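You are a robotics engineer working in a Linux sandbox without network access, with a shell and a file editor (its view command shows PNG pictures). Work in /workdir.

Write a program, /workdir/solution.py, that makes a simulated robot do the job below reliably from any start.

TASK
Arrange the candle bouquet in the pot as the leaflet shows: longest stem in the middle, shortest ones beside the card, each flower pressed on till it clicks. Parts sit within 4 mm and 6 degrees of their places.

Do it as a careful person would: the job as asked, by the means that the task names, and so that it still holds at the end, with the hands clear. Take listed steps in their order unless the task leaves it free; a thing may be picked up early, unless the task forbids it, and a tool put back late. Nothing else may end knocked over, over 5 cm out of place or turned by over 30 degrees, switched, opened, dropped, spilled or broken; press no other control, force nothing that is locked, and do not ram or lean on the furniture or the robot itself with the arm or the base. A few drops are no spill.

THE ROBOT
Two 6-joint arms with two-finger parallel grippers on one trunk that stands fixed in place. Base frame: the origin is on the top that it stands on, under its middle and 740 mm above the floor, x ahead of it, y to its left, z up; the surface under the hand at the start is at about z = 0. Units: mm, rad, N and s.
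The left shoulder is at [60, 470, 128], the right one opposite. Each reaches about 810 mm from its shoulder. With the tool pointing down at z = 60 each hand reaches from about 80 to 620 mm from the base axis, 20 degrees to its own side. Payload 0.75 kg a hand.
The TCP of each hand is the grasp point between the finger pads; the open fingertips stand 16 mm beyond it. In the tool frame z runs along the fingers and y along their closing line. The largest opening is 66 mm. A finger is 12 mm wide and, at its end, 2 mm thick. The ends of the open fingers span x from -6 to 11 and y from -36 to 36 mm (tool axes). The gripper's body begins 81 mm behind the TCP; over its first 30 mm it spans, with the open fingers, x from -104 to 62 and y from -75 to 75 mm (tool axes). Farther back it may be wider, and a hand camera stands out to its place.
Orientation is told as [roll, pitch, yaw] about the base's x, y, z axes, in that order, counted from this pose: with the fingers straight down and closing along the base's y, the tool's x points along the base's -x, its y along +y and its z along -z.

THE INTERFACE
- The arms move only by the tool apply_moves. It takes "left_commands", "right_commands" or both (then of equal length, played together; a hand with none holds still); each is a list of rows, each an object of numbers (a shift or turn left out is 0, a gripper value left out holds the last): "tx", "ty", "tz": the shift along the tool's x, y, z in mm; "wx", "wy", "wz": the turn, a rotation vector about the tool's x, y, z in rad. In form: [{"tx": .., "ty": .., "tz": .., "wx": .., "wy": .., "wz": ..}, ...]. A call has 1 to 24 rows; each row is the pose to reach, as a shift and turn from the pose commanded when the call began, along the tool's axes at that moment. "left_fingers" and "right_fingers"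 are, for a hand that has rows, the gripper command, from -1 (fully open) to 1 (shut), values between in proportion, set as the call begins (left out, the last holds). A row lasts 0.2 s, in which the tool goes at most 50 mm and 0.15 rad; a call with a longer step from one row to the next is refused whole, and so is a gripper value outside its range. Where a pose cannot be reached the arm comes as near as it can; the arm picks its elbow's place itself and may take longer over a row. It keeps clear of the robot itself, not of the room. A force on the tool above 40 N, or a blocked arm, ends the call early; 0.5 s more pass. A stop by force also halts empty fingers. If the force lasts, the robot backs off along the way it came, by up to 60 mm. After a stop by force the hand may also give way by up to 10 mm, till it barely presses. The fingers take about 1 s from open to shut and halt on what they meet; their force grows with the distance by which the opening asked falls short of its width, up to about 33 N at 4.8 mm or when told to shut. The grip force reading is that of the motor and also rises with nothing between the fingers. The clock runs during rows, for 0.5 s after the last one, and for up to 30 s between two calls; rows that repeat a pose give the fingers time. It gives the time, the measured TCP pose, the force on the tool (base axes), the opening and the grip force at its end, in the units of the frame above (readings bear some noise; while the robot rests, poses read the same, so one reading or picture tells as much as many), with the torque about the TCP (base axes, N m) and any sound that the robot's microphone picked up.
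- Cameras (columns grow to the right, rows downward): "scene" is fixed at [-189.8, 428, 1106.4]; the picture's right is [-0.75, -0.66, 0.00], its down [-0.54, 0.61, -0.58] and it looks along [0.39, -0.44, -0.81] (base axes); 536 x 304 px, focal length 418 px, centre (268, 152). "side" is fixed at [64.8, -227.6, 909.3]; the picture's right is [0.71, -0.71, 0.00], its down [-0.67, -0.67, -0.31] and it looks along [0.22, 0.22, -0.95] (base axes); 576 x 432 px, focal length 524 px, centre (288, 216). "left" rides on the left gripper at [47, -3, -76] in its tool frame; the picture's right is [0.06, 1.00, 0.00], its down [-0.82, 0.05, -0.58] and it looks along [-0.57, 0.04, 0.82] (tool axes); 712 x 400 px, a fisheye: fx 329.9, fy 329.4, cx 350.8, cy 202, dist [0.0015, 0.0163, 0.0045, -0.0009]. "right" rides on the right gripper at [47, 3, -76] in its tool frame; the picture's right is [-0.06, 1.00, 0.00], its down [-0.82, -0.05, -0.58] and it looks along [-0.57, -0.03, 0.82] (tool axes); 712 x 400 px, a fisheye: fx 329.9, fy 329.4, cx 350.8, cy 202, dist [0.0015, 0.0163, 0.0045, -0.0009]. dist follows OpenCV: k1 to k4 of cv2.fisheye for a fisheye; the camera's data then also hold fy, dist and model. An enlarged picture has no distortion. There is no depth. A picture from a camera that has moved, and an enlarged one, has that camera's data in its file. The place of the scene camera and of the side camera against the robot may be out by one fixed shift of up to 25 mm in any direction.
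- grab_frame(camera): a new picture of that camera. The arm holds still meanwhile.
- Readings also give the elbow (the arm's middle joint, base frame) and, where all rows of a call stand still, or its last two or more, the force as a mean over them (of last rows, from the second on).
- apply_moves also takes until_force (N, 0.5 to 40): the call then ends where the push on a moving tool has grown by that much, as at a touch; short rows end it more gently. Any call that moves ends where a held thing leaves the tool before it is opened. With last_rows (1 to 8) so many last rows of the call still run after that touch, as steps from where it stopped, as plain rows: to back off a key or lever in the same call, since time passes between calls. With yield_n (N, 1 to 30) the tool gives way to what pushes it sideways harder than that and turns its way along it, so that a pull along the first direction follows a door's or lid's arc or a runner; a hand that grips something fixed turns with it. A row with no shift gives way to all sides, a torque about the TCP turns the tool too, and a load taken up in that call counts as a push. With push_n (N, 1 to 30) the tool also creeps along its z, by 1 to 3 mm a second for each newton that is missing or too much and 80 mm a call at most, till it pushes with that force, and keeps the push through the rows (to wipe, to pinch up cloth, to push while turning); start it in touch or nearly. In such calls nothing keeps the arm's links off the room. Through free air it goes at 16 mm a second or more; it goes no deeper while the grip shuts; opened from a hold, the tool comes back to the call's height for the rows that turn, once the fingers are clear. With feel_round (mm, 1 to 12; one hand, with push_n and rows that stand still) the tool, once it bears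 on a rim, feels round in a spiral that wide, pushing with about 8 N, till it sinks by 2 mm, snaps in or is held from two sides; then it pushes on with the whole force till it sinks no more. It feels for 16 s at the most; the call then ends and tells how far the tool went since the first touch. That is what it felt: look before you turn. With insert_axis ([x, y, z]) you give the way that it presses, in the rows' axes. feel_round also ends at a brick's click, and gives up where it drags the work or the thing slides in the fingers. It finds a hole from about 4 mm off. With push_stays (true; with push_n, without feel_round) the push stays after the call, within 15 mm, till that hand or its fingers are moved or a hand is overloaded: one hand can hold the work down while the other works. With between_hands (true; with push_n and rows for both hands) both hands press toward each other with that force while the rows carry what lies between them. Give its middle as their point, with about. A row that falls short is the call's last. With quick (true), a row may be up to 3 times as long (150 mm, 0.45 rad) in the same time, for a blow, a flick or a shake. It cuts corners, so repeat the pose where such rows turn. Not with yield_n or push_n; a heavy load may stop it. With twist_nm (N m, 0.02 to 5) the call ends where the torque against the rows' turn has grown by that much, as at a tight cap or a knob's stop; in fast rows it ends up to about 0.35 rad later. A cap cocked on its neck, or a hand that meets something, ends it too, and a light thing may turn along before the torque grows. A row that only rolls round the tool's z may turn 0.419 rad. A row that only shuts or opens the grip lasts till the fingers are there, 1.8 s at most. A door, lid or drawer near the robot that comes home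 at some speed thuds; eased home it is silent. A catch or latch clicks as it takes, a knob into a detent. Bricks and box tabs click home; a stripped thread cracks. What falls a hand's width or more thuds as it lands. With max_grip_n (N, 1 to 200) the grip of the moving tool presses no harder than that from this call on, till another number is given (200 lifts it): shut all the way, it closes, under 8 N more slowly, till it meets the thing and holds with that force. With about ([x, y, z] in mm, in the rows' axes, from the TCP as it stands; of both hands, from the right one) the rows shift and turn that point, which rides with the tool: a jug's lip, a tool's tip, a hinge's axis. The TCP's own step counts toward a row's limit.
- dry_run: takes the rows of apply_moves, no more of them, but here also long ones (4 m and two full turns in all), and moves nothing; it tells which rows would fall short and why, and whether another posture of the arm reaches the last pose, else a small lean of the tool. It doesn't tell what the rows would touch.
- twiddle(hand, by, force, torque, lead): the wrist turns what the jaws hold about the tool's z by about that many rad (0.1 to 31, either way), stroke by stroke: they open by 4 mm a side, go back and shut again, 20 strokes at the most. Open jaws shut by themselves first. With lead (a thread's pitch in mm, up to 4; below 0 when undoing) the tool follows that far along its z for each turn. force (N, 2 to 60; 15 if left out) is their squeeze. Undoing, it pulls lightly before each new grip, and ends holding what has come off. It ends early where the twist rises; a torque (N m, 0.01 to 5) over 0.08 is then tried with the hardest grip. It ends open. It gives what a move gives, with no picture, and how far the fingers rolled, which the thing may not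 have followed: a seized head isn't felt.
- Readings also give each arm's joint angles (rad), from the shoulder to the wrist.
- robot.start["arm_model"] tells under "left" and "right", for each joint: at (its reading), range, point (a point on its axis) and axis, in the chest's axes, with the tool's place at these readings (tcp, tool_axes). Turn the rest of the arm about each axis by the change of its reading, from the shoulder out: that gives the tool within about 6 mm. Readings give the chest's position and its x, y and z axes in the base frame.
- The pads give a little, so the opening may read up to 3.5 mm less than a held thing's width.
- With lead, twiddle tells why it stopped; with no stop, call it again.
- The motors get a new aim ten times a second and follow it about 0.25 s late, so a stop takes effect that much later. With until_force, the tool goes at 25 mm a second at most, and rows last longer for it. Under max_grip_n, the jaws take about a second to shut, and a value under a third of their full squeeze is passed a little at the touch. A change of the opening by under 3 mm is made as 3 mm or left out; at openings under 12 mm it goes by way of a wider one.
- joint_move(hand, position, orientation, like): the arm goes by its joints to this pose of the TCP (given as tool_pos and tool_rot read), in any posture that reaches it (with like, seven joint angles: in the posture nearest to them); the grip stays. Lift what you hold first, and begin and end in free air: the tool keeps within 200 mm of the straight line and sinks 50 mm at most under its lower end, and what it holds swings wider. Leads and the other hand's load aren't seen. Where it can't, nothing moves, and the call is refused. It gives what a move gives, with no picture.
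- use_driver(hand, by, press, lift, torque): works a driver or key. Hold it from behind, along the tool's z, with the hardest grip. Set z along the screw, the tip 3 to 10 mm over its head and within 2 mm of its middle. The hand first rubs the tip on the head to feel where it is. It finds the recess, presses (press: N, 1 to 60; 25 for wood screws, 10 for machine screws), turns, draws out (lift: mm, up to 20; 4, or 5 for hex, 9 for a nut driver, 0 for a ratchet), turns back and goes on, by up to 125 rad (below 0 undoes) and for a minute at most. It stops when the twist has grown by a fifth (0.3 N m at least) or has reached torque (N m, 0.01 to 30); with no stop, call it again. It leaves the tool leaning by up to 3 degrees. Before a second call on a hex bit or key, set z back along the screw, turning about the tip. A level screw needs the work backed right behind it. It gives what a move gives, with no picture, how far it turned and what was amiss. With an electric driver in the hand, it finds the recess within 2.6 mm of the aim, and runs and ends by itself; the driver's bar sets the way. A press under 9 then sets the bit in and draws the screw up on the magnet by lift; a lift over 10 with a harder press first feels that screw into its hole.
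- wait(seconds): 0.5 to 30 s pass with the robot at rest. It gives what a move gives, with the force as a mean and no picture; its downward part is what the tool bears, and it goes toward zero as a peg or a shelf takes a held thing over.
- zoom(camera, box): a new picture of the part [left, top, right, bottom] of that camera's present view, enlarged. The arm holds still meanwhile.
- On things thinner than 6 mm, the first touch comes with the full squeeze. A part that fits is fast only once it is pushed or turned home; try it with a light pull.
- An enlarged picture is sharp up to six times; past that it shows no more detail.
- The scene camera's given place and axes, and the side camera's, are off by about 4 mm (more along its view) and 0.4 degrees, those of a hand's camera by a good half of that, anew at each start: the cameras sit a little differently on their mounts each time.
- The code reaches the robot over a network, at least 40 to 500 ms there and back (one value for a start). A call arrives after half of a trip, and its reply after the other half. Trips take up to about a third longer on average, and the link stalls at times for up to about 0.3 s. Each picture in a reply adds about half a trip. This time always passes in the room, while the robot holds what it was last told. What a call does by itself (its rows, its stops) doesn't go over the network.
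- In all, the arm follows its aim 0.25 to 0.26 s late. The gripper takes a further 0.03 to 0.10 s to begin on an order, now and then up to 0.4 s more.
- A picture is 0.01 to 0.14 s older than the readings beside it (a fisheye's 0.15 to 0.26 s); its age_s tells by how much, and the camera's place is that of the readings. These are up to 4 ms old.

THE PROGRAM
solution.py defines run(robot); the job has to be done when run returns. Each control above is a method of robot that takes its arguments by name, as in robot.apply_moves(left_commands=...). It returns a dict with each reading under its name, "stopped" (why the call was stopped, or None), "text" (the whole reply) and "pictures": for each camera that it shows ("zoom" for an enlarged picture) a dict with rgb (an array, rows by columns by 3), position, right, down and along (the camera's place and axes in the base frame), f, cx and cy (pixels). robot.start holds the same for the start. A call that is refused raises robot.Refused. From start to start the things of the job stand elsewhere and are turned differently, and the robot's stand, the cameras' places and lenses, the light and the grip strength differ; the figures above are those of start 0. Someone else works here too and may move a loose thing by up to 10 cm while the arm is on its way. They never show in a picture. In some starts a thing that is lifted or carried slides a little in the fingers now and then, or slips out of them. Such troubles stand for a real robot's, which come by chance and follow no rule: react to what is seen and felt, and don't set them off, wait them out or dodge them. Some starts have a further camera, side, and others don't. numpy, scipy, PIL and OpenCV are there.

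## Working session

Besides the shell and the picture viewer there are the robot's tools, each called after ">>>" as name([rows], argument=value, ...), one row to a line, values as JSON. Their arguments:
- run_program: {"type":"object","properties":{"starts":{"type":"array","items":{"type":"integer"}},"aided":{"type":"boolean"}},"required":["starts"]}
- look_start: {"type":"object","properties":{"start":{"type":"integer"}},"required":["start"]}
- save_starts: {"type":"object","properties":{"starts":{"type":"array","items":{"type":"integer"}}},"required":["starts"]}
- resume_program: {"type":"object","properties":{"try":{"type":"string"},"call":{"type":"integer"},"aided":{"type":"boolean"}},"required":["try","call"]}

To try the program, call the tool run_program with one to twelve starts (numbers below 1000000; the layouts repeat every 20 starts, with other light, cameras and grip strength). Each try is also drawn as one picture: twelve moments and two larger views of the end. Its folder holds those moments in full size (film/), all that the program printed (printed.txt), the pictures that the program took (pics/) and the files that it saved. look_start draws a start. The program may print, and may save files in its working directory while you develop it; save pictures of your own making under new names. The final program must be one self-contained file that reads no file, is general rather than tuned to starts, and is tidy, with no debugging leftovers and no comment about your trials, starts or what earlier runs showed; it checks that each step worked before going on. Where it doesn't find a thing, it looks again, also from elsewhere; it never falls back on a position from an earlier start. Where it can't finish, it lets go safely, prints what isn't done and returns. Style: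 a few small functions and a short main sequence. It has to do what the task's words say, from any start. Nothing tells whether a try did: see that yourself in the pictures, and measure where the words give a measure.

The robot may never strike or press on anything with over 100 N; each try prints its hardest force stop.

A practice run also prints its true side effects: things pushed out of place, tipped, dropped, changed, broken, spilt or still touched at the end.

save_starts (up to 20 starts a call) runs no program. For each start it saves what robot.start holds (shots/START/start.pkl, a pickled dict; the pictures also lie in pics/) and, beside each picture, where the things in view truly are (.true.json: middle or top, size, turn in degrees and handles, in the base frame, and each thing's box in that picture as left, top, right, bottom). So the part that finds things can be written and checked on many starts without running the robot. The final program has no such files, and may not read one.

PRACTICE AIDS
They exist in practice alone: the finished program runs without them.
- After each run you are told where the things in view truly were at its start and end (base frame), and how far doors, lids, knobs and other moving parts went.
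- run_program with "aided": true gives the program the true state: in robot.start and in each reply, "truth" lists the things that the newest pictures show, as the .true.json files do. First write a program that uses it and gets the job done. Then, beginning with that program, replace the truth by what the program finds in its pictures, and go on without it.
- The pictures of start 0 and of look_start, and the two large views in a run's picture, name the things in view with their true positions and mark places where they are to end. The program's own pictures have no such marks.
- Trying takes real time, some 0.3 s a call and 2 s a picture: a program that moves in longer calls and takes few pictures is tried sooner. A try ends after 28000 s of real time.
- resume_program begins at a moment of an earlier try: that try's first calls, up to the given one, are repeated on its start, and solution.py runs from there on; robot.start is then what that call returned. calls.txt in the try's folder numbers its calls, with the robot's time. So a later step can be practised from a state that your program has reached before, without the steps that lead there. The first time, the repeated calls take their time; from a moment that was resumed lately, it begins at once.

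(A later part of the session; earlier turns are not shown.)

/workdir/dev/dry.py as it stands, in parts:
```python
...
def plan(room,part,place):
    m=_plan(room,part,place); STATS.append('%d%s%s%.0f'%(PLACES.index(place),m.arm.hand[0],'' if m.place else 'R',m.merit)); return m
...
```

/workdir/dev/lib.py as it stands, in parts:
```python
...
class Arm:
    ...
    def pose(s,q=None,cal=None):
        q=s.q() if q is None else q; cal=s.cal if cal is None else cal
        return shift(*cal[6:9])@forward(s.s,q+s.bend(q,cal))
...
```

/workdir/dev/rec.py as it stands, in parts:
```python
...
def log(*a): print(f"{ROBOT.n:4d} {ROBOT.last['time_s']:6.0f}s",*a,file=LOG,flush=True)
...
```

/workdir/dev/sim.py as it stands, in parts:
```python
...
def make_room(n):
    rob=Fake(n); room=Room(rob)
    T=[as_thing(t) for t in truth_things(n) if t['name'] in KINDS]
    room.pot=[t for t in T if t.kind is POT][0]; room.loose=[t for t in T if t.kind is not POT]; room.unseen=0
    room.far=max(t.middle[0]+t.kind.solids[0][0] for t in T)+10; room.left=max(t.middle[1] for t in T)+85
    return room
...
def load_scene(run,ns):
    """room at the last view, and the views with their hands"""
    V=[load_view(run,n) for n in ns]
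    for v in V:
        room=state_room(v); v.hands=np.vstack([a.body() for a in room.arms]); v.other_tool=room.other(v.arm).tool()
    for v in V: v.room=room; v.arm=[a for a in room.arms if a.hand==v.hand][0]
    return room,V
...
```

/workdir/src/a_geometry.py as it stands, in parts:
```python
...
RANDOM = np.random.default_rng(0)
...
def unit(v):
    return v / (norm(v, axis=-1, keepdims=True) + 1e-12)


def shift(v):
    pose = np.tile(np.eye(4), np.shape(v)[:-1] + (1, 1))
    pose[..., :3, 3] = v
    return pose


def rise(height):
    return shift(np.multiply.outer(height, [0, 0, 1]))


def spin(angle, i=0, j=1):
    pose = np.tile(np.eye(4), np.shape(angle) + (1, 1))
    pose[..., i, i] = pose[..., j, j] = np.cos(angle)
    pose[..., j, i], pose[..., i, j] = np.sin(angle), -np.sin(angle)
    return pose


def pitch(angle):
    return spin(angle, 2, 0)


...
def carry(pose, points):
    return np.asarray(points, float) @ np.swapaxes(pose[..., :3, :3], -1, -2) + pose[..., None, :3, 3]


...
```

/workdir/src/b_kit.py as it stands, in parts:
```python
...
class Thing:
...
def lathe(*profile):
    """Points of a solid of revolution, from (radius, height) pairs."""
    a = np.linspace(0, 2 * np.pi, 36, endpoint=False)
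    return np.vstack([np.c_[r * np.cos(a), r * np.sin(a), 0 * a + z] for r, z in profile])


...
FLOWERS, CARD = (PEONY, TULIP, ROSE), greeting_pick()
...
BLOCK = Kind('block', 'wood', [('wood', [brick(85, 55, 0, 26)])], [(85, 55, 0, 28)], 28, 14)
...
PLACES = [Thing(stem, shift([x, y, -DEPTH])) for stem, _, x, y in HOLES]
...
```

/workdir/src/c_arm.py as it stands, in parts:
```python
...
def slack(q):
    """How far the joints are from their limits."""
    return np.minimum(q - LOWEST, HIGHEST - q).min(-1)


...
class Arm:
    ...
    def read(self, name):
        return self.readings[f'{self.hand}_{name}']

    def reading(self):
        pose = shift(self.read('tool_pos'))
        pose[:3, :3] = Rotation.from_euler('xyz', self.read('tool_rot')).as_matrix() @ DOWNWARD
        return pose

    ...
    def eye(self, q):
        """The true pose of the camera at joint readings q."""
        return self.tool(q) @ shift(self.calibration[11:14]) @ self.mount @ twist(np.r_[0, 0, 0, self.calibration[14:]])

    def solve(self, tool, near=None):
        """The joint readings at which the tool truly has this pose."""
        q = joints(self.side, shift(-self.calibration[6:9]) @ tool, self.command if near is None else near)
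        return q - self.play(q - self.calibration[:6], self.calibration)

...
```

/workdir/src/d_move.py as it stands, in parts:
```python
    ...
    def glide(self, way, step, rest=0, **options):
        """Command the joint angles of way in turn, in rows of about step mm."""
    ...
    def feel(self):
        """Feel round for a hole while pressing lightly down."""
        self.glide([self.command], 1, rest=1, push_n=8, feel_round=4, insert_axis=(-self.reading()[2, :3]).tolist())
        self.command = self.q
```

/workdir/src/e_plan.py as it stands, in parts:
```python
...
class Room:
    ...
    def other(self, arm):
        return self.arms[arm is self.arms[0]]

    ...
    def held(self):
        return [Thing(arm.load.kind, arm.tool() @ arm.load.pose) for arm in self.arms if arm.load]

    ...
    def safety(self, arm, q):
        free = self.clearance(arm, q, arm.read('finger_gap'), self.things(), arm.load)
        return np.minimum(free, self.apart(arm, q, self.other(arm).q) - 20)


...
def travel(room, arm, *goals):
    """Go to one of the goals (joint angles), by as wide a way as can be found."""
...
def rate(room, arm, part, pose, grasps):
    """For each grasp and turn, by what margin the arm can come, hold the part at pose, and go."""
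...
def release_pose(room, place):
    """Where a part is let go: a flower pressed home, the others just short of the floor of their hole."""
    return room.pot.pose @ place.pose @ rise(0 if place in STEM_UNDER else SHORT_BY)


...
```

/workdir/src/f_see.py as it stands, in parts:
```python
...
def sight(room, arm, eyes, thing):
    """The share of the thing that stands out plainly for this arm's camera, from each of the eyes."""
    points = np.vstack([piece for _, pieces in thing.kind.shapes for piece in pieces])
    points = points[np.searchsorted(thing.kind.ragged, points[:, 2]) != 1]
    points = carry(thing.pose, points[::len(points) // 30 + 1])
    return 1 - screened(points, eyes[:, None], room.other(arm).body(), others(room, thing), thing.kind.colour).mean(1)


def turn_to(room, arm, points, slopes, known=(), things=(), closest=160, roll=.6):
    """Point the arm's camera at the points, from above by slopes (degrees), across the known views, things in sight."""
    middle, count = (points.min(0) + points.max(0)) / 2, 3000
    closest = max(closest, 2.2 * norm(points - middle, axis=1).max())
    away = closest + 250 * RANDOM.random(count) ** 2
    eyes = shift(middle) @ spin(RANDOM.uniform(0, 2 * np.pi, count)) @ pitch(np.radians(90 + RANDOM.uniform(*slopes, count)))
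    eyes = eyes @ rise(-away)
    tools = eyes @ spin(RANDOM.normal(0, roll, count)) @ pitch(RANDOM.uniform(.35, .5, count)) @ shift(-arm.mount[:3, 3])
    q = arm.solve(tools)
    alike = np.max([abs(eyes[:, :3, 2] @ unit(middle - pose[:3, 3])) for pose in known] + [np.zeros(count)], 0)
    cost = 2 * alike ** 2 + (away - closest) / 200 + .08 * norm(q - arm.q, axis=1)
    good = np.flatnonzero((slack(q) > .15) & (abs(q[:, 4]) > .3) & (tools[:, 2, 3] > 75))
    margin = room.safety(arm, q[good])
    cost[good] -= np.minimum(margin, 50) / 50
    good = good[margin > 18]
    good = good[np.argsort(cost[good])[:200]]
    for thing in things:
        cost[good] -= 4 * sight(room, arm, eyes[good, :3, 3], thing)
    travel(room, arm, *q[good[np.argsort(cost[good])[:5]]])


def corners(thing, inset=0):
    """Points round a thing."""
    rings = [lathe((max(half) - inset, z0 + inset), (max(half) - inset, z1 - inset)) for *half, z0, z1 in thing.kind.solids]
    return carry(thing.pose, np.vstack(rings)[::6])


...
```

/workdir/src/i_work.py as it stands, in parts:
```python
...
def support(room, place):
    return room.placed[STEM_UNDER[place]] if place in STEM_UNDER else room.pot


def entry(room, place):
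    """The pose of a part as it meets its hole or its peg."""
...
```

```bash
cd /workdir && cat dev/rec.py dev/sim.py lg mk.sh; ls; ls runs | tail -30; cat dev/cardtest.py
```

```text
# ---- development only
import pickle, os, json, time, sys, traceback
np.set_printoptions(suppress=True,linewidth=200,precision=1)
LOG=open('log.txt','w')
ROBOT=None; ROOM=None
def log(*a): print(f"{ROBOT.n:4d} {ROBOT.last['time_s']:6.0f}s",*a,file=LOG,flush=True)
class Rec:
    def __init__(s,robot): s.r=robot; s.start=robot.start; s.Refused=robot.Refused; s.n=0; s.truth=robot.start.get('truth'); s.last=robot.start; s.all={}
    def __getattr__(s,name):
        def f(**kw):
            s.n+=1; r=getattr(s.r,name)(**kw); s.truth=r.get('truth',s.truth)
            if 'time_s' in r: s.last=r
            if r.get('stopped') or r.get('heard'): log('  #',name,r.get('stopped'),r.get('heard'))
            if name in('grab_frame','zoom'):
                for p in r.get('pictures',{}).values(): s.rgb=p['rgb']
            return r
        return f
_init=View.__init__
def _view(s,room,arm,*a,**k):
    _init(s,room,arm,*a,**k); s.n=arm.robot.n; s.truth=arm.robot.truth
    os.makedirs('views',exist_ok=True); cv2.imwrite(f'views/{s.n:04d}.jpg',arm.robot.rgb[...,::-1],[cv2.IMWRITE_JPEG_QUALITY,97,cv2.IMWRITE_JPEG_SAMPLING_FACTOR,cv2.IMWRITE_JPEG_SAMPLING_FACTOR_444])
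    pickle.dump(dict(hand=arm.hand,q=s.q,camera=s.camera,offset=s.offset,pose=s.pose,white=arm.white,truth=s.truth,tool=arm.tool(),cal=arm.calibration,
      state=dict(pot=ROOM.pot and ROOM.pot.pose,loose=[(t.kind.name,t.pose) for t in ROOM.loose],placed={PLACES.index(p):t.pose for p,t in ROOM.placed.items()},far=ROOM.far,left=ROOM.left,
      arms={a.hand:dict(q=a.q,cal=a.calibration,mount=a.mount,gap=a.read('finger_gap'),width=a.width,load=a.load and (a.load.kind.name,a.load.pose)) for a in ROOM.arms})),open(f'views/{s.n:04d}.pkl','wb'))
View.__init__=_view
KINDS={'long flower stem':LONG,'medium flower stem':MEDIUM,'short flower stem':SHORT,'greeting pick':CARD,'pink peony candle':PEONY,'purple tulip candle':TULIP,'yellow rose candle':ROSE,'terracotta pot':POT,'stem block':BLOCK}
def true(kind,near):
    L=[t for t in ROBOT.truth or [] if KINDS.get(t['name']) is kind]
    if not L: return None
    t=min(L,key=lambda t:norm(np.array(t['centre'])-near)); return '(%d %d %d y%d t%d)'%(*t['centre'],t['yaw'],t['tilt'])
def true_off(place):
    T=ROBOT.truth or []; p=[t for t in T if KINDS.get(t['name']) is POT]; L=[t for t in T if KINDS.get(t['name']) is place.kind]
    if not(p and L): return ''
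    P=shift([*p[0]['centre'][:2],75])@spin(np.radians(p[0]['yaw'])); g=(P@place.pose@rise(place.kind.length/2))[:3,3]
    t=min(L,key=lambda t:norm(t['centre']-g)); return 'true %.1f t%d'%(norm(t['centre']-g),t['tilt'])
def say(t):
    c=(t.pose@rise(t.kind.length/2))[:3,3]; a=t.pose[:3,2]; tilt=np.degrees(np.arccos(np.clip(a[2],-1,1)))
    yaw=np.degrees(np.arctan2(a[1],a[0]) if tilt>30 else np.arctan2(t.pose[1,0],t.pose[0,0]))
    return '%s[%.1f %.1f %.1f y%.0f t%.1f]%s'%(t.kind.name[:5],*c,yaw,tilt,true(t.kind,c) or '')
def wrap(name,before=None,after=None,owner=None):
    f=getattr(owner,name) if owner else globals()[name]
    def g(*a,**k):
        if before: before(*a,**k)
        r=f(*a,**k)
        if after: after(r,*a,**k)
        return r
    setattr(owner,name,g) if owner else globals().__setitem__(name,g)
def _room(r,s,robot):
    global ROOM; ROOM=s
wrap('__init__',after=_room,owner=Room)
def caller(n=3): return sys._getframe(n).f_code.co_name
def _fit(r,thing,views,*a,**k):
    if caller() in('seize','find_again','check'): log('    fit',caller(),[v.n for v in views],say(Thing(thing.kind,r[0])),'m%.2f'%r[1],'d',untwist(inv(thing.pose)@r[0])*[1,1,1,57.3,57.3,57.3])
wrap('fit',after=_fit)
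def _best(r,things,views,*a,**k):
    if caller() in('measure','refit','calibrate') or caller()=='find_placed' and r[1]>.1: log('    best',caller(),[v.n for v in views][-3:],say(r[0]),'m%.2f'%r[1],'d',untwist(inv(things[0].pose)@r[0].pose)*[1,1,1,57.3,57.3,57.3])
wrap('best_fit',after=_best)
wrap('find_pot',after=lambda r,room,views:log('pot',say(room.pot),[v.n for v in views]))
wrap('find_parts',after=lambda r,room,views:log('parts',' '.join(say(t) for t in room.loose),'MISSING',[k.name for k in r]))
wrap('survey',before=lambda room:log('SURVEY'),after=lambda r,room:log('surveyed',say(room.pot),'far %.0f left %.0f'%(room.far,room.left),len(room.placed),'cpu %.0f'%time.process_time()))
wrap('plan',after=lambda m,room,part,place:log('PLAN',say(part),m.arm.hand,'merit %.1f tilt %.0f z %.0f w %.0f'%(m.merit,np.degrees(np.arccos(-m.grasp.tool[2,2])),m.grasp.tool[2,3],m.grasp.width),PLACES.index(place),'' if m.place else 'RELAY %s'%m.spot[:3,3]))
wrap('take',after=lambda r,room,m:log('  took gap',m.arm.read('finger_gap'),m.arm.read('force')))
wrap('settle',after=lambda r,s,tool,*a,**k:log('    settle',s.tool()[:3,3]-tool[:3,3],s.read('force')),owner=Arm)
wrap('lower',after=lambda r,s,tool,*a,**k:log('    lower',s.tool()[:3,3]-tool[:3,3],s.read('force'),'gap',s.read('finger_gap')),owner=Arm)
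wrap('straighten',before=lambda room,f,lean:log('# STRAIGHTEN',f.kind.name,lean))
wrap('feel',after=lambda r,s:log('# FEEL',ROBOT.last['text'].split('time_s')[0][:200],s.tool()[:3,3]),owner=Arm)
wrap('creep',after=lambda r,s,tool:log('    creep',s.tool()[:3,3]-tool[:3,3],s.read('force')),owner=Arm)
wrap('measure',after=lambda r,*a:log('    corr %.1f'%r))
wrap('let_go',before=lambda arm:log('  let go',arm.hand,arm.read('force'),arm.read('finger_gap')))
wrap('check',after=lambda r,room,arm,place:log('CHECK',PLACES.index(place),'%.1f'%norm(r),r,true_off(place)))
wrap('__init__',after=lambda r,s,*a:None,owner=Arm)
def _trouble(s,*a): Exception.__init__(s,*a); isinstance(s,Refusal) and 'no way there' in a[0] or log('TROUBLE',*a,[f.name for f in traceback.extract_stack() if f.name not in('g','<module>','_trouble')][-5:])
Trouble.__init__=_trouble
_run=run
def run(robot):
    global ROBOT; ROBOT=Rec(robot)
    try: _run(ROBOT)
    except Exception: log(traceback.format_exc())
    log('END',len(ROOM.placed),'cpu %.0f'%time.process_time())
def restore(robot,run,n,start):
    """the room as it was at view n of an earlier try"""
    global ROBOT; d=pickle.load(open(f'/workdir/runs/{run}/views/{n:04d}.pkl','rb')); S=d['state']; ROBOT=Rec(robot); NAMES={k.name:k for k in KINDS.values()}
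    first=pickle.load(open(f'/workdir/shots/{start}/start.pkl','rb')); ROBOT.start=dict(robot.start,pictures=first['pictures'])
    room=Room(ROBOT); room.unseen=0; room.far,room.left=S['far'],S['left']; room.calibrated=True
    room.pot=Thing(POT,S['pot']); room.loose=[Thing(NAMES[n],p) for n,p in S['loose']]; room.placed={PLACES[i]:Thing(PLACES[i].kind,p) for i,p in S['placed'].items()}
    for a in room.arms:
        A=S['arms'][a.hand]; a.calibration,a.mount,a.width=A['cal'],A['mount'],A['width']; a.load=A['load'] and Thing(NAMES[A['load'][0]],A['load'][1]); a.opening=0 if a.load else A['gap']
        for f in sorted(glob.glob(f'/workdir/runs/{run}/views/*.pkl')):
            e=pickle.load(open(f,'rb'))
            if e['hand']==a.hand: a.white=e['white']; break
    return room
import glob
import glob,json,pickle,time,sys
exec(''.join(open(f).read() for f in sorted(glob.glob('/workdir/src/*.py'))))
np.set_printoptions(suppress=True,linewidth=200,precision=1)
KINDS={'long flower stem':LONG,'medium flower stem':MEDIUM,'short flower stem':SHORT,'greeting pick':CARD,'pink peony candle':PEONY,'purple tulip candle':TULIP,'yellow rose candle':ROSE,'terracotta pot':POT,'stem block':BLOCK}
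def truth_things(n):
    out=[]
    for f in sorted(glob.glob(f'/workdir/shots/{n}/pics/*.true.json')):
        for t in json.load(open(f))['things']:
            if not any(t['name']==o['name'] and t['centre']==o['centre'] for o in out): out.append(t)
    return out
def as_thing(t):
    k=KINDS[t['name']]; c=np.array(t['centre']); y=np.radians(t['yaw'])
    if k is POT: return Thing(k,shift([c[0],c[1],75])@spin(y))
    if k is BLOCK: return Thing(k,shift([c[0],c[1],0])@spin(y+np.pi/2))
    if t['tilt']>45: return Thing(k,pointing(c,np.array([np.cos(y),np.sin(y),0]))@rise(-k.length/2))
    return Thing(k,shift(c)@spin(y)@rise(-k.length/2))
def make_room(n):
    rob=Fake(n); room=Room(rob)
    T=[as_thing(t) for t in truth_things(n) if t['name'] in KINDS]
    room.pot=[t for t in T if t.kind is POT][0]; room.loose=[t for t in T if t.kind is not POT]; room.unseen=0
    room.far=max(t.middle[0]+t.kind.solids[0][0] for t in T)+10; room.left=max(t.middle[1] for t in T)+85
    return room
def load_view(run,n):
    d=pickle.load(open(f'/workdir/runs/{run}/views/{n:04d}.pkl','rb')); v=View.__new__(View); v.__dict__.update(d); v.n=n
    v.rgb=cv2.imread(f'/workdir/runs/{run}/views/{n:04d}.'+('png' if run<'015' else 'jpg'))[...,::-1]; v.tone=(tones(v.rgb)-d['white']).astype(np.float32); return v
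def overlay(v,kind,pose,reach=2,im=None):
    im=v.rgb[...,::-1].copy() if im is None else im; f=edges(v,pose,kind,reach); uv=v.project(f[:,:3]); sc=v.camera['f']/carry(inv(v.pose),f[:,:3])[:,2]
    for p,r,s in zip(uv,f,sc):
        cv2.circle(im,tuple(np.round(p).astype(int)),2,(0,255,0) if np.isfinite(r[5]) else (255,0,0) if r[6] else (0,0,255),-1)
        if np.isfinite(r[5]): cv2.line(im,tuple(np.round(p).astype(int)),tuple(np.round(p+r[3:5]*r[5]*s).astype(int)),(0,255,255),1)
    return im
def sheet(ims,cols,w,out='/tmp/m.png'):
    ims=[cv2.resize(i[::-1,::-1],(w,w*i.shape[0]//i.shape[1]),interpolation=cv2.INTER_AREA) for i in ims]; h=max(i.shape[0] for i in ims); ims=[np.pad(i,((0,h-i.shape[0]),(0,0),(0,0))) for i in ims]
    while len(ims)%cols: ims.append(ims[0]*0)
    cv2.imwrite(out,np.vstack([np.hstack(ims[i:i+cols]) for i in range(0,len(ims),cols)]))
def true_thing(v,kind,near):
    L=[t for t in v.truth if KINDS.get(t['name']) is kind]
    return as_thing(min(L,key=lambda t:norm(np.array(t['centre'])-near))) if L else None

class Fake:
    class Refused(Exception): pass
    def __init__(s,n): s.start=pickle.load(open(f'/workdir/shots/{n}/start.pkl','rb')); s.r=dict(s.start); s.r['stopped']=None; s.moves=0; s.cmd={}
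    def put(s,h,q):
        s.cmd[h]=q; q=q+SAG; T=links(SIDES[h],q)[2]; s.r=dict(s.r); s.r[h+'_tool_pos']=T[:3,3]; s.r[h+'_tool_rot']=Rotation.from_matrix(T[:3,:3]@DOWNWARD).as_euler('xyz'); s.r[h+'_joint angles']=np.insert(q,2,0); s.moves+=1; return s.r
    def joint_move(s,hand,position,orientation,like): return s.put(hand,np.delete(like,2))
    def wait(s,seconds): return s.r
    def apply_moves(s,**kw):
        for h in SIDES:
            if h+'_commands' in kw:
                r=kw[h+'_commands'][-1]; q=s.cmd[h]; s.r=dict(s.r); s.r[h+'_finger_gap']=33*(1-kw[h+'_fingers'])
                return s.put(h,joints(SIDES[h],links(SIDES[h],q)[2]@twist([r[k] for k in('tx','ty','tz','wx','wy','wz')]),q))
def load_sweep(run,st,state='state2.pkl'):
    S=pickle.load(open(f'/workdir/runs/{run}/{state}','rb')); room=Room(Fake(st%20)); A={a.hand:a for a in room.arms}
    for h,a in A.items(): a.calibration=S['cal'][h]
    V=[load_view(run,n) for n in S['sweep']]
    for v in V:
        a=A[v.hand]; c=a.calibration; a.calibration=v.cal; fix=inv(a.eye(v.q)@v.offset)@v.pose; a.calibration=c   # the mount of that start
        v.pose=a.eye(v.q)@v.offset@fix
    room.pot=Thing(POT,S['pot']); return room,V
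def plot_hulls(H,room):
    im=np.full((760,560+200,3),90,np.uint8); C=dict(green=(0,200,0),pink=(200,150,255),purple=(255,80,150),yellow=(0,220,255),wood=(60,110,160),white=(255,255,255))
    for c in ('wood','green','pink','purple','yellow','white'):
        for x,y,z in H[c]: cv2.rectangle(im,(int(x)-1,int(380-y)-1),(int(x)+2,int(380-y)+2),C[c],-1); cv2.rectangle(im,(int(560+z)-1,int(380-y)-1),(int(560+z)+2,int(380-y)+2),C[c],-1)
    cv2.circle(im,(int(room.pot.pose[0,3]),int(380-room.pot.pose[1,3])),62,(0,80,255),1); return im
NAMES={k.name:k for k in KINDS.values()}
def state_room(v):
    S=v.state; room=Room(Fake(0)); room.unseen=0; room.far,room.left=S['far'],S['left']; room.calibrated=True
    room.pot=Thing(POT,S['pot']); room.loose=[Thing(NAMES[n],p) for n,p in S['loose']]; room.placed={PLACES[i]:Thing(PLACES[i].kind,p) for i,p in S['placed'].items()}
    for a in room.arms:
        A=S['arms'][a.hand]; a.calibration,a.mount,a.width=A['cal'],A['mount'],A['width']; a.load=A['load'] and Thing(NAMES[A['load'][0]],A['load'][1])
        a.command=A['q']-SAG; a.robot.r=dict(a.robot.r,**{a.hand+'_finger_gap':A['gap']}); room.readings.update(a.robot.put(a.hand,a.command))
        if a.hand==v.hand: v.arm=a
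    return room
def numbers(run,a=0,b=9999): return [n for n in sorted(int(f[-8:-4]) for f in glob.glob(f'/workdir/runs/{run}/views/*.pkl')) if a<=n<=b]
def load_scene(run,ns):
    """room at the last view, and the views with their hands"""
    V=[load_view(run,n) for n in ns]
    for v in V:
        room=state_room(v); v.hands=np.vstack([a.body() for a in room.arms]); v.other_tool=room.other(v.arm).tool()
    for v in V: v.room=room; v.arm=[a for a in room.arms if a.hand==v.hand][0]
    return room,V
def overlay(v,kind,pose,reach=2,im=None):
    im=v.rgb[...,::-1].copy() if im is None else im; f=edges(v,pose,kind,reach,others(v.room,Thing(kind,pose))); uv=v.project(f[:,:3]); sc=v.camera['f']/carry(inv(v.pose),f[:,:3])[:,2]
    for p,r,s in zip(uv,f,sc):
        cv2.circle(im,tuple(np.round(p).astype(int)),2,(0,255,0) if np.isfinite(r[5]) else (0,0,255),-1)
        if np.isfinite(r[5]): cv2.line(im,tuple(np.round(p).astype(int)),tuple(np.round(p+r[3:5]*r[5]*s).astype(int)),(0,255,255),1)
    return im
#!/bin/bash
# lg run [from to] : without a range, the main events only
f=/workdir/runs/$1/log.txt
if [ -z "$2" ]; then grep -E "PLAN|CHECK|TROUBLE|#|END|Trace|Error|MISSING \['" $f | sed -E "s/parts .* MISSING/MISSING/; s/\['(run', ')+/['/; s/ cpu [0-9]+//; s/^ +//; s/ +[0-9]+s / /; s/ +/ /g" | cut -c1-130
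else awk -v a=$2 -v b=$3 '$1>=a && $1<=b' $f | grep -v "find_again .* pot" | sed -E "s/^ +//; s/ +[0-9]+s / /; s/ +/ /g; s/(fit|best) //" | cut -c1-170; fi
#!/bin/bash
cd /workdir; cat src/*.py $@ > solution.py
dev
lg
log.txt
mk.sh
old
pics
runs
shots
solution.py
src
start0
011_start3
012_start3
013_start3
014_start0
014_start11
014_start15
014_start18
014_start4
014_start7
015_start0
015_start10
015_start3
015_start5
016_start0
017_start0
017_start10
017_start3
017_start5
018_start10
019_start15
020_start11
020_start15
020_start18
020_start4
021_start11
022_start22
022_start24
022_start27
022_start35
022_start38
exec(open('/workdir/dev/sim.py').read())
import re
def cases():
    out=[]
    for run in sorted(glob.glob('/workdir/runs/017_*')+glob.glob('/workdir/runs/02[0-9]_*')):
        try: L=open(run+'/log.txt').read().split('\n')
        except: continue
        seen=set(); k=0
        for l in L:
            m=re.search(r'(fit|best) (\w+) \[([\d, ]+)\] greet\[',l)
            if m and m[2] in('refit','seize','measure','check') and m[3] not in seen:
                seen.add(m[3]); k+=m[2]=='check'
                if m[2]!='check' or k<4: out.append((run.split('/')[-1],m[2],eval('['+m[3]+']')))
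    return out
def truth_card(run,V,room):
    T=V[-1].truth; c=[t for t in T if KINDS.get(t['name']) is CARD]
    if not c: return
    P=None
    for n in numbers(run,0,V[-1].n)[::-1][:30]:
        d=pickle.load(open(f'/workdir/runs/{run}/views/{n:04d}.pkl','rb')); p=[t for t in d['truth'] if KINDS.get(t['name']) is POT]
        if p: P=p[0]; break
    sh=room.pot.pose[:3,3]-[*P['centre'][:2],75]; t=c[0]; y=np.radians(t['yaw'])
    if t['tilt']>45: return [Thing(CARD,shift(np.add(t['centre'],sh))@spin(y)@spin(s*np.pi/2,1,2)@rise(-32)) for s in (1,-1)]
    return [Thing(CARD,shift(np.add(t['centre'],sh))@spin(y)@rise(-32))]
base=likeness
def v1(tone,colour):
    strength, light = np.hypot(tone[..., 0], tone[..., 1]), tone[..., 2]
    if colour=='white':
        warm=ramp(tone[...,0],.08,.16)
        return np.maximum(ramp(strength,.48,.36)*(np.clip(1.2+2.5*light,.3,2.7)+warm),1.5*base(tone,'print'))
    if colour=='stick':
        hue=np.degrees(np.arctan2(tone[...,1],tone[...,0]))
        return ramp(np.minimum(hue-27,44-hue),-1.5,1.5)*ramp(strength/.5,.2,.8)*np.clip(1.2-1.5*light,.6,2)
    return base(tone,colour)
VAR={'base':base,'v1':v1}
if __name__=='__main__':
  R=np.random.default_rng(1); tot={k:[] for k in VAR}
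  for run,what,ns in cases():
    room,V=load_scene(run,ns); C=truth_card(run,V,room)
    if not C: continue
    line='%s %-7s %4d'%(run[:3]+run[9:],what,ns[-1]); tw=[twist(R.normal(0,1,6)*[2,2,1.5,.03,.03,.04]) for _ in range(3)]
    for name,f in VAR.items():
        likeness=f; res=[]
        for w in tw:
            t,m=best_fit([turned(c,w) for c in C],V,[5,4,.1,.2],52,shake=1,reaches=(8,5,4,3,2,1.5)); c=min(C,key=lambda c:norm(c.middle-t.middle))
            res.append(np.r_[t.middle-c.middle,m,np.degrees(np.arccos(min(1,t.pose[:3,2]@c.pose[:3,2])))])
        res=np.array(res); tot[name].append([np.median(res[:,3]),norm(res[:,:3],axis=1).mean(),norm(res[:,:3].std(0)),res[:,4].mean(),len(ns)])
        line+=' | m%.2f e%.1f s%.1f a%.1f'%tuple(tot[name][-1][:4])
    if '-v' in sys.argv: print(line)
  for name,r in tot.items():
    r=np.array(r)
    for k in (1,2):
        s=r[r[:,4]==k]; print(name,k,len(s),'match pct',np.round(100*np.percentile(s[:,0],[5,25,50])),'err',np.percentile(s[:,1],[50,90,100]),'scatter',np.percentile(s[:,2],[50,90,100]),'ang',np.percentile(s[:,3],[50,90,100]))
```

```bash
cd /workdir && ls runs/022*35* | head; ./lg $(ls -d runs/022*35*) 2>/dev/null | cut -c1-220 | tail -90
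```

```text
calls.txt
film
film.png
log.txt
pics
printed.txt
solution.py
views
```

```bash
cd /workdir && ./lg 022_start35 | tail -60; cat > /tmp/base.py <<'EOF'
exec(open('/workdir/dev/sim.py').read())
import re
for run in sorted(glob.glob('/workdir/runs/022_*')):
    r=run.split('/')[-1]; out=[]
    for l in open(run+'/log.txt'):
        m=re.search(r'best measure \[(\d+), (\d+)\] (\w+)',l)
        if m:
            k=(int(m[1]),int(m[2]))
            if out and out[-1][0]==k: continue
            P=[pickle.load(open(f'{run}/views/{n:04d}.pkl','rb')) for n in k]
            pot=P[1]['state']['pot'][:3,3]
            d=[unit((p['pose'][:3,3]-pot)[:2]) for p in P]
            out.append((k,m[3],np.degrees(np.arccos(d[0]@d[1]))))
    print(r,' '.join('%s:%d'%(b[:2],c) for a,b,c in out))
EOF
python3 /tmp/base.py
```

```text
134 PLAN long [298.4 81.6 83.7 y-3 t2.1](299 83 86 y-84 t2) left merit 7.8 tilt 45 z 105 w 7 0 
192 CHECK 0 2.5 [ 1.9 0.5 -1.5] true 1.1 t2
205 PLAN mediu[304.0 24.0 64.8 y3 t1.0](306 25 67 y-84 t0) right merit 8.8 tilt 45 z 69 w 7 2 
247 # FEEL [421. -26. 136.9]
247 TROUBLE the medium stem does not go into its hole ['attempt', 'arrange', 'work', 'deliver', 'set_in']
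280 TROUBLE no free way for the left arm ['arrange', 'survey', 'sweep', 'turn_to', 'travel']
328 CHECK 2 1.5 [ 0.1 0.1 -1.5] true 0.5 t0
340 PLAN mediu[239.3 75.2 64.4 y-120 t1.1](240 74 67 y-84 t0) left merit 7.4 tilt 45 z 69 w 7 1 
385 # apply_moves stopped in row 2 (left hand): it sank and bears again, or is held from two sides; the commanded pose is now the 
385 TROUBLE stopped in row 2 (left hand): it sank and bears again, or is held from two sides; the commanded pose is now the measur
397 TROUBLE no free way for the right arm ['arrange', 'survey', 'sweep', 'turn_to', 'travel']
473 CHECK 1 1.3 [-0.1 -0.1 -1.3] true 1.4 t0
473 PLAN greet[185.7 13.2 32.4 y96 t4.8](187 12 38 y-84 t0) right merit -56.8 tilt 40 z 57 w 42 10 RELAY [ 300.8 -222.8 4. ]
486 PLAN greet[185.2 13.4 35.9 y96 t0.2](187 12 38 y-84 t0) right merit 7.3 tilt 60 z 61 w 4 10 
554 CHECK 10 0.6 [ 0.6 -0. 0.1] true 0.7 t1
566 PLAN short[247.1 20.6 46.2 y2 t0.6](249 21 48 y-84 t0) right merit 7.1 tilt 45 z 43 w 7 4 
629 CHECK 4 1.0 [-0.9 -0.3 -0.3] true 0.9 t0
641 PLAN short[182.3 71.0 46.3 y-2 t0.3](184 70 48 y-84 t0) left merit 4.2 tilt 45 z 45 w 7 3 
703 CHECK 3 0.5 [ 0.1 0.1 -0.5] true 0.3 t0
715 PLAN peony[477.7 -144.3 19.5 y-5 t0.0](480 -142 20 y143 t0) right merit 7.9 tilt 40 z 26 w 47 5 
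784 # apply_moves None snap
799 CHECK 5 1.3 [ 0.1 0.3 -1.2] true 0.7 t0
815 PLAN tulip[351.2 -209.4 16.6 y-18 t89.9](354 -208 17 y162 t90) right merit 2.4 tilt 90 z 14 w 33 6 
866 TROUBLE the tulip does not go onto its peg ['attempt', 'arrange', 'work', 'deliver', 'press_on']
899 TROUBLE no free way for the left arm ['arrange', 'survey', 'sweep', 'turn_to', 'travel']
934 TROUBLE the tulip does not go onto its peg ['attempt', 'arrange', 'work', 'deliver', 'press_on']
968 TROUBLE no free way for the left arm ['arrange', 'survey', 'sweep', 'turn_to', 'travel']
1008 # apply_moves None snap
1033 CHECK 6 2.5 [-0.3 2.1 -1.2] true 1.7 t1
1046 PLAN tulip[394.1 -119.5 22.5 y1 t0.0](396 -118 23 y-116 t0) right merit 8.3 tilt 30 z 25 w 33 7 
1102 # apply_moves None snap
1125 CHECK 7 1.3 [-0.1 0.4 -1.2] true 0.7 t0
1131 TROUBLE the rose is not where it was ['attempt', 'arrange', 'work', 'inspect', 'watch']
1182 PLAN rose[269.6 -152.8 18.5 y-1 t0.0](272 -152 19 y40 t0) left merit 7.4 tilt 40 z 19 w 38 8 
1249 # apply_moves None snap
1272 CHECK 8 0.3 [-0. 0.1 0.2] true 1.0 t0
1283 PLAN rose[260.4 -255.6 18.5 y1 t0.0](263 -254 19 y-79 t0) right merit 6.8 tilt 60 z 23 w 38 9 
1346 # apply_moves None snap
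1360 CHECK 9 1.0 [-0.3 -0. 0.9] true 1.0 t0
1367 CHECK 5 1.2 [ 0.1 0.5 -1.1] true 0.7 t0
1374 CHECK 6 1.3 [-0.5 0.7 -1. ] true 0.5 t0
1382 CHECK 7 1.0 [-0.2 0.1 -1. ] true 0.9 t0
1383 END 11
022_start22 lo:101 lo:107 me:94 me:95 me:92 me:80 sh:26 sh:43 sh:48 sh:52 pe:88 pe:59 tu:129 tu:94 tu:125 tu:136 ro:63 ro:83 ro:122 ro:112 gr:6 gr:0
022_start24 lo:87 lo:102 me:97 me:92 me:44 me:9 me:51 me:57 me:73 sh:126 sh:109 sh:69 sh:70 pe:75 pe:65 tu:121 tu:90 tu:63 tu:31 ro:84 ro:67 ro:76 ro:80 gr:109 gr:109
022_start27 lo:85 lo:86 me:103 me:87 me:106 me:91 sh:55 sh:50 sh:57 sh:50 pe:79 pe:81 tu:117 tu:110 tu:138 tu:128 ro:49 ro:138 ro:102 ro:112 gr:4 gr:62 gr:62
022_start35 lo:32 lo:66 me:20 me:21 me:70 me:73 me:64 me:22 me:32 me:69 me:62 gr:86 gr:67 sh:94 sh:92 sh:79 sh:109 pe:79 pe:65 tu:1 tu:8 tu:29 tu:10 tu:11 tu:22 tu:52 tu:90 ro:139 ro:73 ro:85 ro:108
022_start38 lo:98 lo:100 me:36 me:50 me:118 me:93 sh:81 sh:80 sh:58 sh:66 pe:69 pe:78 tu:128 tu:112 tu:27 tu:29 ro:80 ro:65 ro:97 ro:87 gr:109 gr:109
```

```bash
cd /workdir && cat > /tmp/az.py <<'EOF'
exec(open('/workdir/dev/sim.py').read())
def probe(run,n,pl):
    room,V=load_scene(run,[n]); place=PLACES[pl]; watcher=V[0].arm; arm=room.other(watcher)
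    (load,),under,gate=room.held(),support(room,place),entry(room,place)
    frame=np.r_[corners(load),corners(under)[6:] if under is room.pot else carry(gate,lathe((9,-50)))]
    points=frame; slopes=(20,45) if under is room.pot else (0,25)
    for slopes in (slopes,(0,50)):
        middle,count=(points.min(0)+points.max(0))/2,12000
        closest=max(160,2.2*norm(points-middle,axis=1).max())
        away=closest+250*RANDOM.random(count)**2
        az=RANDOM.uniform(0,2*np.pi,count)
        eyes=shift(middle)@spin(az)@pitch(np.radians(90+RANDOM.uniform(*slopes,count)))@rise(-away)
        tools=eyes@spin(RANDOM.normal(0,.6,count))@pitch(RANDOM.uniform(.35,.5,count))@shift(-watcher.mount[:3,3])
        q=watcher.solve(tools)
        good=np.flatnonzero((slack(q)>.15)&(abs(q[:,4])>.3)&(tools[:,2,3]>75))
        m=room.safety(watcher,q[good]); ok=good[m>18]
        s=[sight(room,watcher,eyes[ok,:3,3],t) for t in (load,under)]
        print(run,n,watcher.hand,'middle',middle,'closest %.0f'%closest,slopes)
        for a in range(0,360,20):
            i=(np.degrees(az[ok])//20==a//20)
            if i.any(): print('  az %3d n %3d/%3d sight load %.2f under %.2f  best sum %.2f minaway %.0f'%(a,i.sum(),(np.degrees(az[good])//20==a//20).sum(),s[0][i].mean(),s[1][i].mean(),(s[0]+s[1])[i].max(),away[ok][i].min()))
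probe('022_start35',855,6)
EOF
python3 /tmp/az.py; ./lg 022_start35 225 250; ./lg 022_start35 835 868
```

```text
022_start35 855 left middle [409.3  35.9 164.8] closest 160 (0, 25)
  az 200 n   5/  5 sight load 0.77 under 0.47  best sum 1.32 minaway 160
  az 220 n 162/209 sight load 0.71 under 0.48  best sum 1.37 minaway 160
  az 240 n 342/532 sight load 0.57 under 0.47  best sum 1.28 minaway 166
  az 260 n 406/702 sight load 0.34 under 0.27  best sum 1.17 minaway 182
  az 280 n 278/591 sight load 0.11 under 0.18  best sum 0.72 minaway 197
  az 300 n 109/523 sight load 0.00 under 0.01  best sum 0.28 minaway 232
  az 320 n  59/587 sight load 0.03 under 0.00  best sum 0.12 minaway 256
  az 340 n  39/593 sight load 0.00 under 0.00  best sum 0.00 minaway 347
022_start35 855 left middle [409.3  35.9 164.8] closest 160 (0, 50)
  az   0 n  18/354 sight load 0.45 under 0.01  best sum 0.88 minaway 251
  az 200 n   5/ 12 sight load 0.72 under 0.35  best sum 1.32 minaway 160
  az 220 n 107/158 sight load 0.65 under 0.40  best sum 1.32 minaway 160
  az 240 n 294/466 sight load 0.50 under 0.40  best sum 1.28 minaway 165
  az 260 n 372/631 sight load 0.27 under 0.19  best sum 1.13 minaway 160
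  az 280 n 296/611 sight load 0.12 under 0.09  best sum 0.72 minaway 172
  az 300 n 207/565 sight load 0.18 under 0.01  best sum 0.58 minaway 198
  az 320 n 163/606 sight load 0.37 under 0.02  best sum 0.92 minaway 231
  az 340 n  77/533 sight load 0.20 under 0.02  best sum 0.96 minaway 234
226 took gap 5.8 [1.9, 2.9, -4.9]
234 measure [231, 234] mediu[418.2 -31.3 164.9 y96 t1.1](421 -28 166 y171 t0) m0.64 d [-3.1 -0.4 0.5 0.4 1.4 0. ]
234 measure [231, 234] mediu[418.2 -31.4 164.8 y97 t1.4](421 -28 166 y171 t0) m0.64 d [-3.4 -0.2 0.4 0.6 1.7 0.1]
234 corr 3.4
235 settle [ 0.2 0.4 -0.4] [0.7, 0.7, 3.6]
241 measure [238, 241] mediu[417.4 -30.0 140.0 y96 t0.3](420 -27 141 y171 t1) m0.62 d [-0.6 0.5 -0.1 0.2 0.3 -0. ]
241 measure [238, 241] mediu[417.4 -30.0 140.0 y96 t0.3](420 -27 141 y171 t1) m0.62 d [-0.6 0.6 -0.2 0.2 0.4 -0.1]
241 corr 0.7
242 settle [-0.5 0.4 -0.3] [-1.0, -1.1, 2.0]
246 lower [ 2.4 0.9 20.4] [1.6, 5.0, 12.8] gap 5.8
247 # FEEL [421. -26. 136.9]
247 TROUBLE the medium stem does not go into its hole ['attempt', 'arrange', 'work', 'deliver', 'set_in']
248 SURVEY
837 took gap 32.2 [0.6, 0.8, -5.4]
846 find_again [843, 846] mediu[409.3 35.6 104.7 y97 t0.1](412 39 106 y43 t0) m0.78 d [-1.2 0.9 0. -0. 0.1 0. ]
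846 measure [843, 846] tulip[410.8 36.3 214.5 y97 t0.5](412 38 215 y165 t0) m0.92 d [-0.1 -1.6 -0.1 0. 0. -0. ]
846 measure [843, 846] tulip[411.7 38.1 214.2 y97 t2.0](412 38 215 y165 t0) m0.96 d [ 0.9 -2.4 -0.4 0.7 1.7 0.1]
846 corr 2.6
849 settle [ 0.3 0.3 -2.7] [0.6, -3.0, 2.1]
855 find_again [852, 855] mediu[408.9 34.9 104.5 y97 t0.1](412 39 106 y43 t0) m0.88 d [-0.6 0.4 -0.2 0. 0. 0. ]
855 measure [852, 855] tulip[409.8 36.6 191.4 y97 t0.5](410 38 192 y165 t0) m0.88 d [ 0.7 -0.6 0. 0. 0. -0. ]
855 measure [852, 855] tulip[409.9 36.8 191.4 y97 t0.9](410 38 192 y165 t0) m0.88 d [ 0.6 -0.7 0. -0.1 0.6 -0. ]
855 corr 1.6
858 settle [-0.2 0.2 -1.1] [0.9, 1.0, 2.2]
866 lower [-0.4 0.1 7.1] [1.2, 5.8, 12.2] gap 32.2
866 TROUBLE the tulip does not go onto its peg ['attempt', 'arrange', 'work', 'deliver', 'press_on']
867 SURVEY
```

```bash
cd /workdir && python3 - <<'EOF'
import re
p='src/f_see.py'; s=open(p).read()
a=s.index('def turn_to('); b=s.index('def corners(')
s=s[:a]+'''def crowding(heading, other):
    """The cost of two views that look along nearly the same line, and so tell little of depth."""
    return -np.log(np.sin(heading - other) ** 2 + .03)


def turn_to(room, arm, points, slopes, known=(), things=(), closest=160, roll=.6):
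    """Point the arm's camera at the points, from above by slopes (degrees), with the things in sight.

    It looks across the known views; a first view leaves room for a second one across it.
    """
    middle, count = (points.min(0) + points.max(0)) / 2, 4000
    closest = max(closest, 2.2 * norm(points - middle, axis=1).max())
    away, heading = closest + 250 * RANDOM.random(count) ** 2, RANDOM.uniform(0, 2 * np.pi, count)
    eyes = shift(middle) @ spin(heading) @ pitch(np.radians(90 + RANDOM.uniform(*slopes, count))) @ rise(-away)
    tools = eyes @ spin(RANDOM.normal(0, roll, count)) @ pitch(RANDOM.uniform(.35, .5, count)) @ shift(-arm.mount[:3, 3])
    q = arm.solve(tools)
    cost = (away - closest) / 200 + .08 * norm(q - arm.q, axis=1)
    good = np.flatnonzero((slack(q) > .15) & (abs(q[:, 4]) > .3) & (tools[:, 2, 3] > 75))
    margin = room.safety(arm, q[good])
    cost[good] -= np.minimum(margin, 50) / 50
    good = good[margin > 18][np.argsort(cost[good[margin > 18]])]
    good = np.concatenate([good[heading[good] // .2 == sector][:16] for sector in range(32)])
    q, heading, cost = q[good], heading[good], cost[good]
    cost -= 4 * sum(sight(room, arm, eyes[good, :3, 3], thing) for thing in things)
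    if known:
        cost += np.max([crowding(heading, np.arctan2(*(middle - pose[:3, 3])[1::-1])) for pose in known], 0)
    else:
        cost += (cost + crowding(heading[:, None], heading)).min(1, initial=99)
    travel(room, arm, *q[np.argsort(cost)[:5]])


'''+s[b:]
open(p,'w').write(s)
p='src/d_move.py'; s=open(p).read()
s=s.replace('''        """Feel round for a hole while pressing lightly down."""
        self.glide([self.command], 1, rest=1, push_n=8, feel_round=4, insert_axis=(-self.reading()[2, :3]).tolist())
''','''        """Feel round for a hole while pressing lightly down. The robot stops the call once the tool has sunk."""
        with suppress(Trouble):
            self.glide([self.command], 1, rest=1, push_n=8, feel_round=4, insert_axis=(-self.reading()[2, :3]).tolist())
''')
open(p,'w').write(s)
EOF
cat > /tmp/az.py <<'EOF'
exec(open('/workdir/dev/sim.py').read())
import re
def probe(run,n):
    room,V=load_scene(run,[n]); watcher=V[0].arm; arm=room.other(watcher)
    (load,)=room.held()
    place=min([p for p in PLACES if p.kind is load.kind],key=lambda p:norm((room.pot.pose@p.pose)[:2,3]-load.pose[:2,3]))
    under,gate=support(room,place),entry(room,place)
    frame=np.r_[corners(load),corners(under)[6:] if under is room.pot else carry(gate,lathe((9,-50)))]
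    slopes=(20,45) if under is room.pot else (0,25); E=[]; t=time.time()
    for i in range(2):
        turn_to(room,watcher,frame,slopes,E,[load,under]); E.append(watcher.eye(watcher.q))
    d=[unit((e[:3,3]-gate[:3,3])[:2]) for e in E]
    S=[sight(room,watcher,np.array([e[:3,3] for e in E]),t_) for t_ in (load,under)]
    return '%s %d new %3.0f sight %s %s dist %s t%.1f'%(load.kind.name[:5],n,np.degrees(np.arccos(d[0]@d[1])),np.round(S[0]*100),np.round(S[1]*100),np.round([norm(e[:3,3]-gate[:3,3]) for e in E]),time.time()-t)
for run in sorted(glob.glob('/workdir/runs/022_*')):
    r=run.split('/')[-1]; out=[]
    for l in open(run+'/log.txt'):
        m=re.search(r'best measure \[(\d+), (\d+)\] (\w+)',l)
        if m:
            k=(int(m[1]),int(m[2]))
            if out and out[-1]==k: continue
            P=[pickle.load(open(f'{run}/views/{n:04d}.pkl','rb')) for n in k]
            pot=P[1]['state']['pot'][:3,3]
            d=[unit((p['pose'][:3,3]-pot)[:2]) for p in P]; out.append(k); a=np.degrees(np.arccos(d[0]@d[1]))
            if a<45: print(r[9:],'old %3.0f'%a,probe(r,k[1]))
EOF
python3 /tmp/az.py
```

```text
22 old  27 short 393 new  72 sight [100. 100.] [83. 83.] dist [298. 235.] t0.5
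22 old  43 short 400 new  56 sight [100. 100.] [67. 80.] dist [242. 258.] t0.4
22 old   6 greet 1017 new  55 sight [50. 80.] [80. 70.] dist [341. 262.] t0.4
22 old   0 greet 1025 new  65 sight [65. 40.] [80. 80.] dist [233. 249.] t0.3
24 old  45 mediu 306 new  49 sight [ 97. 100.] [90. 90.] dist [265. 296.] t0.3
24 old  10 mediu 313 new  46 sight [ 93. 100.] [87. 93.] dist [272. 261.] t0.4
24 old  31 tulip 824 new  79 sight [58. 83.] [53. 53.] dist [237. 197.] t1.2
27 old   5 greet 1001 new  52 sight [60. 85.] [90. 70.] dist [368. 236.] t0.7
35 old  33 long  162 new  47 sight [100. 100.] [100.  97.] dist [313. 301.] t0.3
35 old  20 mediu 234 new  35 sight [100.  93.] [97. 97.] dist [306. 327.] t0.3
35 old  22 mediu 241 new  60 sight [100.  93.] [97. 90.] dist [278. 345.] t0.3
35 old  23 mediu 378 new  36 sight [ 97. 100.] [97. 93.] dist [255. 271.] t0.4
35 old  32 mediu 431 new  41 sight [100.  90.] [97. 93.] dist [298. 278.] t0.4
35 old   1 tulip 846 new  35 sight [79. 67.] [53. 53.] dist [164. 210.] t0.4
35 old   8 tulip 855 new  41 sight [83. 67.] [53. 53.] dist [164. 201.] t0.4
35 old  29 tulip 914 new  33 sight [83. 71.] [53. 53.] dist [170. 245.] t0.4
35 old  10 tulip 923 new  39 sight [79. 67.] [50. 53.] dist [164. 211.] t0.4
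35 old  11 tulip 983 new  33 sight [79. 71.] [53. 53.] dist [180. 238.] t0.4
35 old  23 tulip 990 new  39 sight [79. 67.] [53. 53.] dist [166. 230.] t0.4
38 old  36 mediu 232 new  58 sight [ 93. 100.] [97. 93.] dist [290. 301.] t0.4
38 old  27 tulip 767 new  43 sight [79. 67.] [53. 53.] dist [203. 238.] t0.4
38 old  29 tulip 776 new  36 sight [75. 67.] [30. 30.] dist [156. 188.] t0.5
```

```bash
cd /workdir && cat dev/dry.py; cat > /tmp/cl.py <<'EOF'
exec(open('/workdir/dev/sim.py').read())
for n in range(20):
    room=make_room(n); full=copy(room)
    full.placed={p:Thing(p.kind,room.pot.pose@p.pose) for p in PLACES[:-1]}
    full.loose=[t for t in room.loose if t.kind in (BLOCK,CARD)]
    card=[t for t in room.loose if t.kind is CARD][0]; goal=release_pose(full,PLACES[-1])
    put=[rate(full,a,card,goal,CARD.grasps).max() for a in room.arms]
    m=plan(full,card,PLACES[-1])
    d=room.pot.pose[:3,:3]@[0,-1,0]
    print(n,'pot',room.pot.pose[:2,3],'slot dir %.0f'%np.degrees(np.arctan2(d[1],d[0])),'put',np.array(put),'merit %.1f'%m.merit,'relay' if m.spot is not None else '')
EOF
python3 /tmp/cl.py
```

```text
exec(open('/workdir/dev/sim.py').read())
class View:
    def __init__(s,room,arm,points=None,border=0): s.room=room; s.pose=arm.eye(arm.q); s.other_tool=room.other(arm).tool(); s.arm=arm
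def fit(thing,*a,**k): return thing.pose,1.
def watch(*a): pass
def upside_down(*a): return 0
def refit(g,*a): return g[0],1.
def stands(f,v): return f.pose[2,2]>.9
Arm.holds=lambda s:True
_grip=Arm.grip
def _g(s,o): _grip(s,o)
Arm.glide_=Arm.glide
def _glide(s,way,step,rest=0,**k):
    s.command=way[-1]; s.robot.r=dict(s.robot.r,**{s.hand+'_finger_gap':max(s.opening,s.width)}); s.readings.update(s.robot.put(s.hand,s.command)); s.readings['clicked']=False
Arm.glide=_glide
def _go(s,tool,*a,**k): s.glide([s.reach(tool)-SAG],1); return 0
Arm.slide=Arm.settle=Arm.creep=_go
def _lower(s,tool,force,*a):
    if force>30: tool=rise(15)@tool
    _go(s,tool); s.readings['clicked']=force>30; return 0
Arm.lower=_lower
def snapshot(room,arm): return dict(pot=room.pot.pose,loose=[(t.kind.name,t.pose) for t in room.loose],placed={PLACES.index(p):t.pose for p,t in room.placed.items()},far=room.far,left=room.left,
      arms={a.hand:dict(q=a.q,cal=a.calibration,mount=a.mount,gap=a.read('finger_gap'),width=a.width,load=a.load and (a.load.kind.name,a.load.pose)) for a in room.arms})
PROBLEMS=[]; STATS=[]
_travel=travel
def travel(room,arm,*goals):
    if goals and not passable(room,arm,arm.q,goals[0],room.safety(arm,np.array([arm.q,goals[0]])),40): PROBLEMS.append((snapshot(room,arm),arm.hand,goals[0],sys._getframe(1).f_code.co_name))
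    return _travel(room,arm,*goals)
_plan=plan
def plan(room,part,place):
    m=_plan(room,part,place); STATS.append('%d%s%s%.0f'%(PLACES.index(place),m.arm.hand[0],'' if m.place else 'R',m.merit)); return m
if __name__=='__main__':
  for n in map(int,sys.argv[1:]):
    room=make_room(n); t=time.process_time(); STATS.clear(); PROBLEMS.clear()
    for a in room.arms: a.glide([REST-SAG],1)
    for _ in range(25):
        if len(room.placed)==11 or room.setbacks>3: break
        try: work(room)
        except Trouble as e:
            import traceback; STATS.append('<%s %s>'%(e,[f.name for f in traceback.extract_tb(e.__traceback__)][2:-2])); room.setbacks+=1
            for a in room.arms: a.glide([REST-SAG],1)
    for pl in TALL if len(room.placed)==11 else ():
        for a in (0,1,2):
            try: straighten(room,room.placed[pl],4*np.array([np.cos(a),np.sin(a),0])); STATS.append('s')
            except Trouble as e: STATS.append('<%s>'%e); [x.glide([REST-SAG],1) for x in room.arms]
    print(n,len(room.placed),'cpu %.0f'%(time.process_time()-t),*STATS,flush=True); pickle.dump(PROBLEMS,open(f'/tmp/prob{n}.pkl','wb'))
0 pot [368. -29.] slot dir -178 put [8.2 8.3] merit 6.1 
1 pot [315. -18.] slot dir 94 put [ 8.2 -3.5] merit 5.5 
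2 pot [368.  17.] slot dir -178 put [8.2 8.2] merit 6.1 
3 pot [355. -20.] slot dir -177 put [8.2 8.2] merit 5.7 
4 pot [393.  26.] slot dir -92 put [-10.6   8.4] merit 3.4 relay
5 pot [385.  36.] slot dir -177 put [8.3 8.3] merit 6.1 
6 pot [297. -27.] slot dir 173 put [5.8 5.8] merit 5.7 
7 pot [345. -12.] slot dir -177 put [8.2 8.2] merit 6.1 
8 pot [278.  66.] slot dir 171 put [8.3 1.3] merit 5.7 
9 pot [335.  64.] slot dir 140 put [ 8.1 -1.1] merit 5.4 
10 pot [320.  39.] slot dir -178 put [5.8 5.8] merit 5.7 
11 pot [307.  71.] slot dir -15 put [-1.3 -1.3] merit -14.3 
12 pot [338.  74.] slot dir 175 put [8.3 4.7] merit 6.1 
13 pot [293. -82.] slot dir -175 put [2.7 8.3] merit 5.7 
14 pot [328. -31.] slot dir -164 put [4.8 8.3] merit 4.7 
15 pot [448.  10.] slot dir 7 put [-10.   -4.8] merit -28.7 
16 pot [379. -23.] slot dir -168 put [7.9 8.3] merit 5.5 
17 pot [337.  21.] slot dir -161 put [8.1 8.3] merit 5.9 
18 pot [389.  21.] slot dir -92 put [-10.6   8.4] merit 3.5 relay
19 pot [310. -22.] slot dir -166 put [5.4 8.3] merit 5.3 
```

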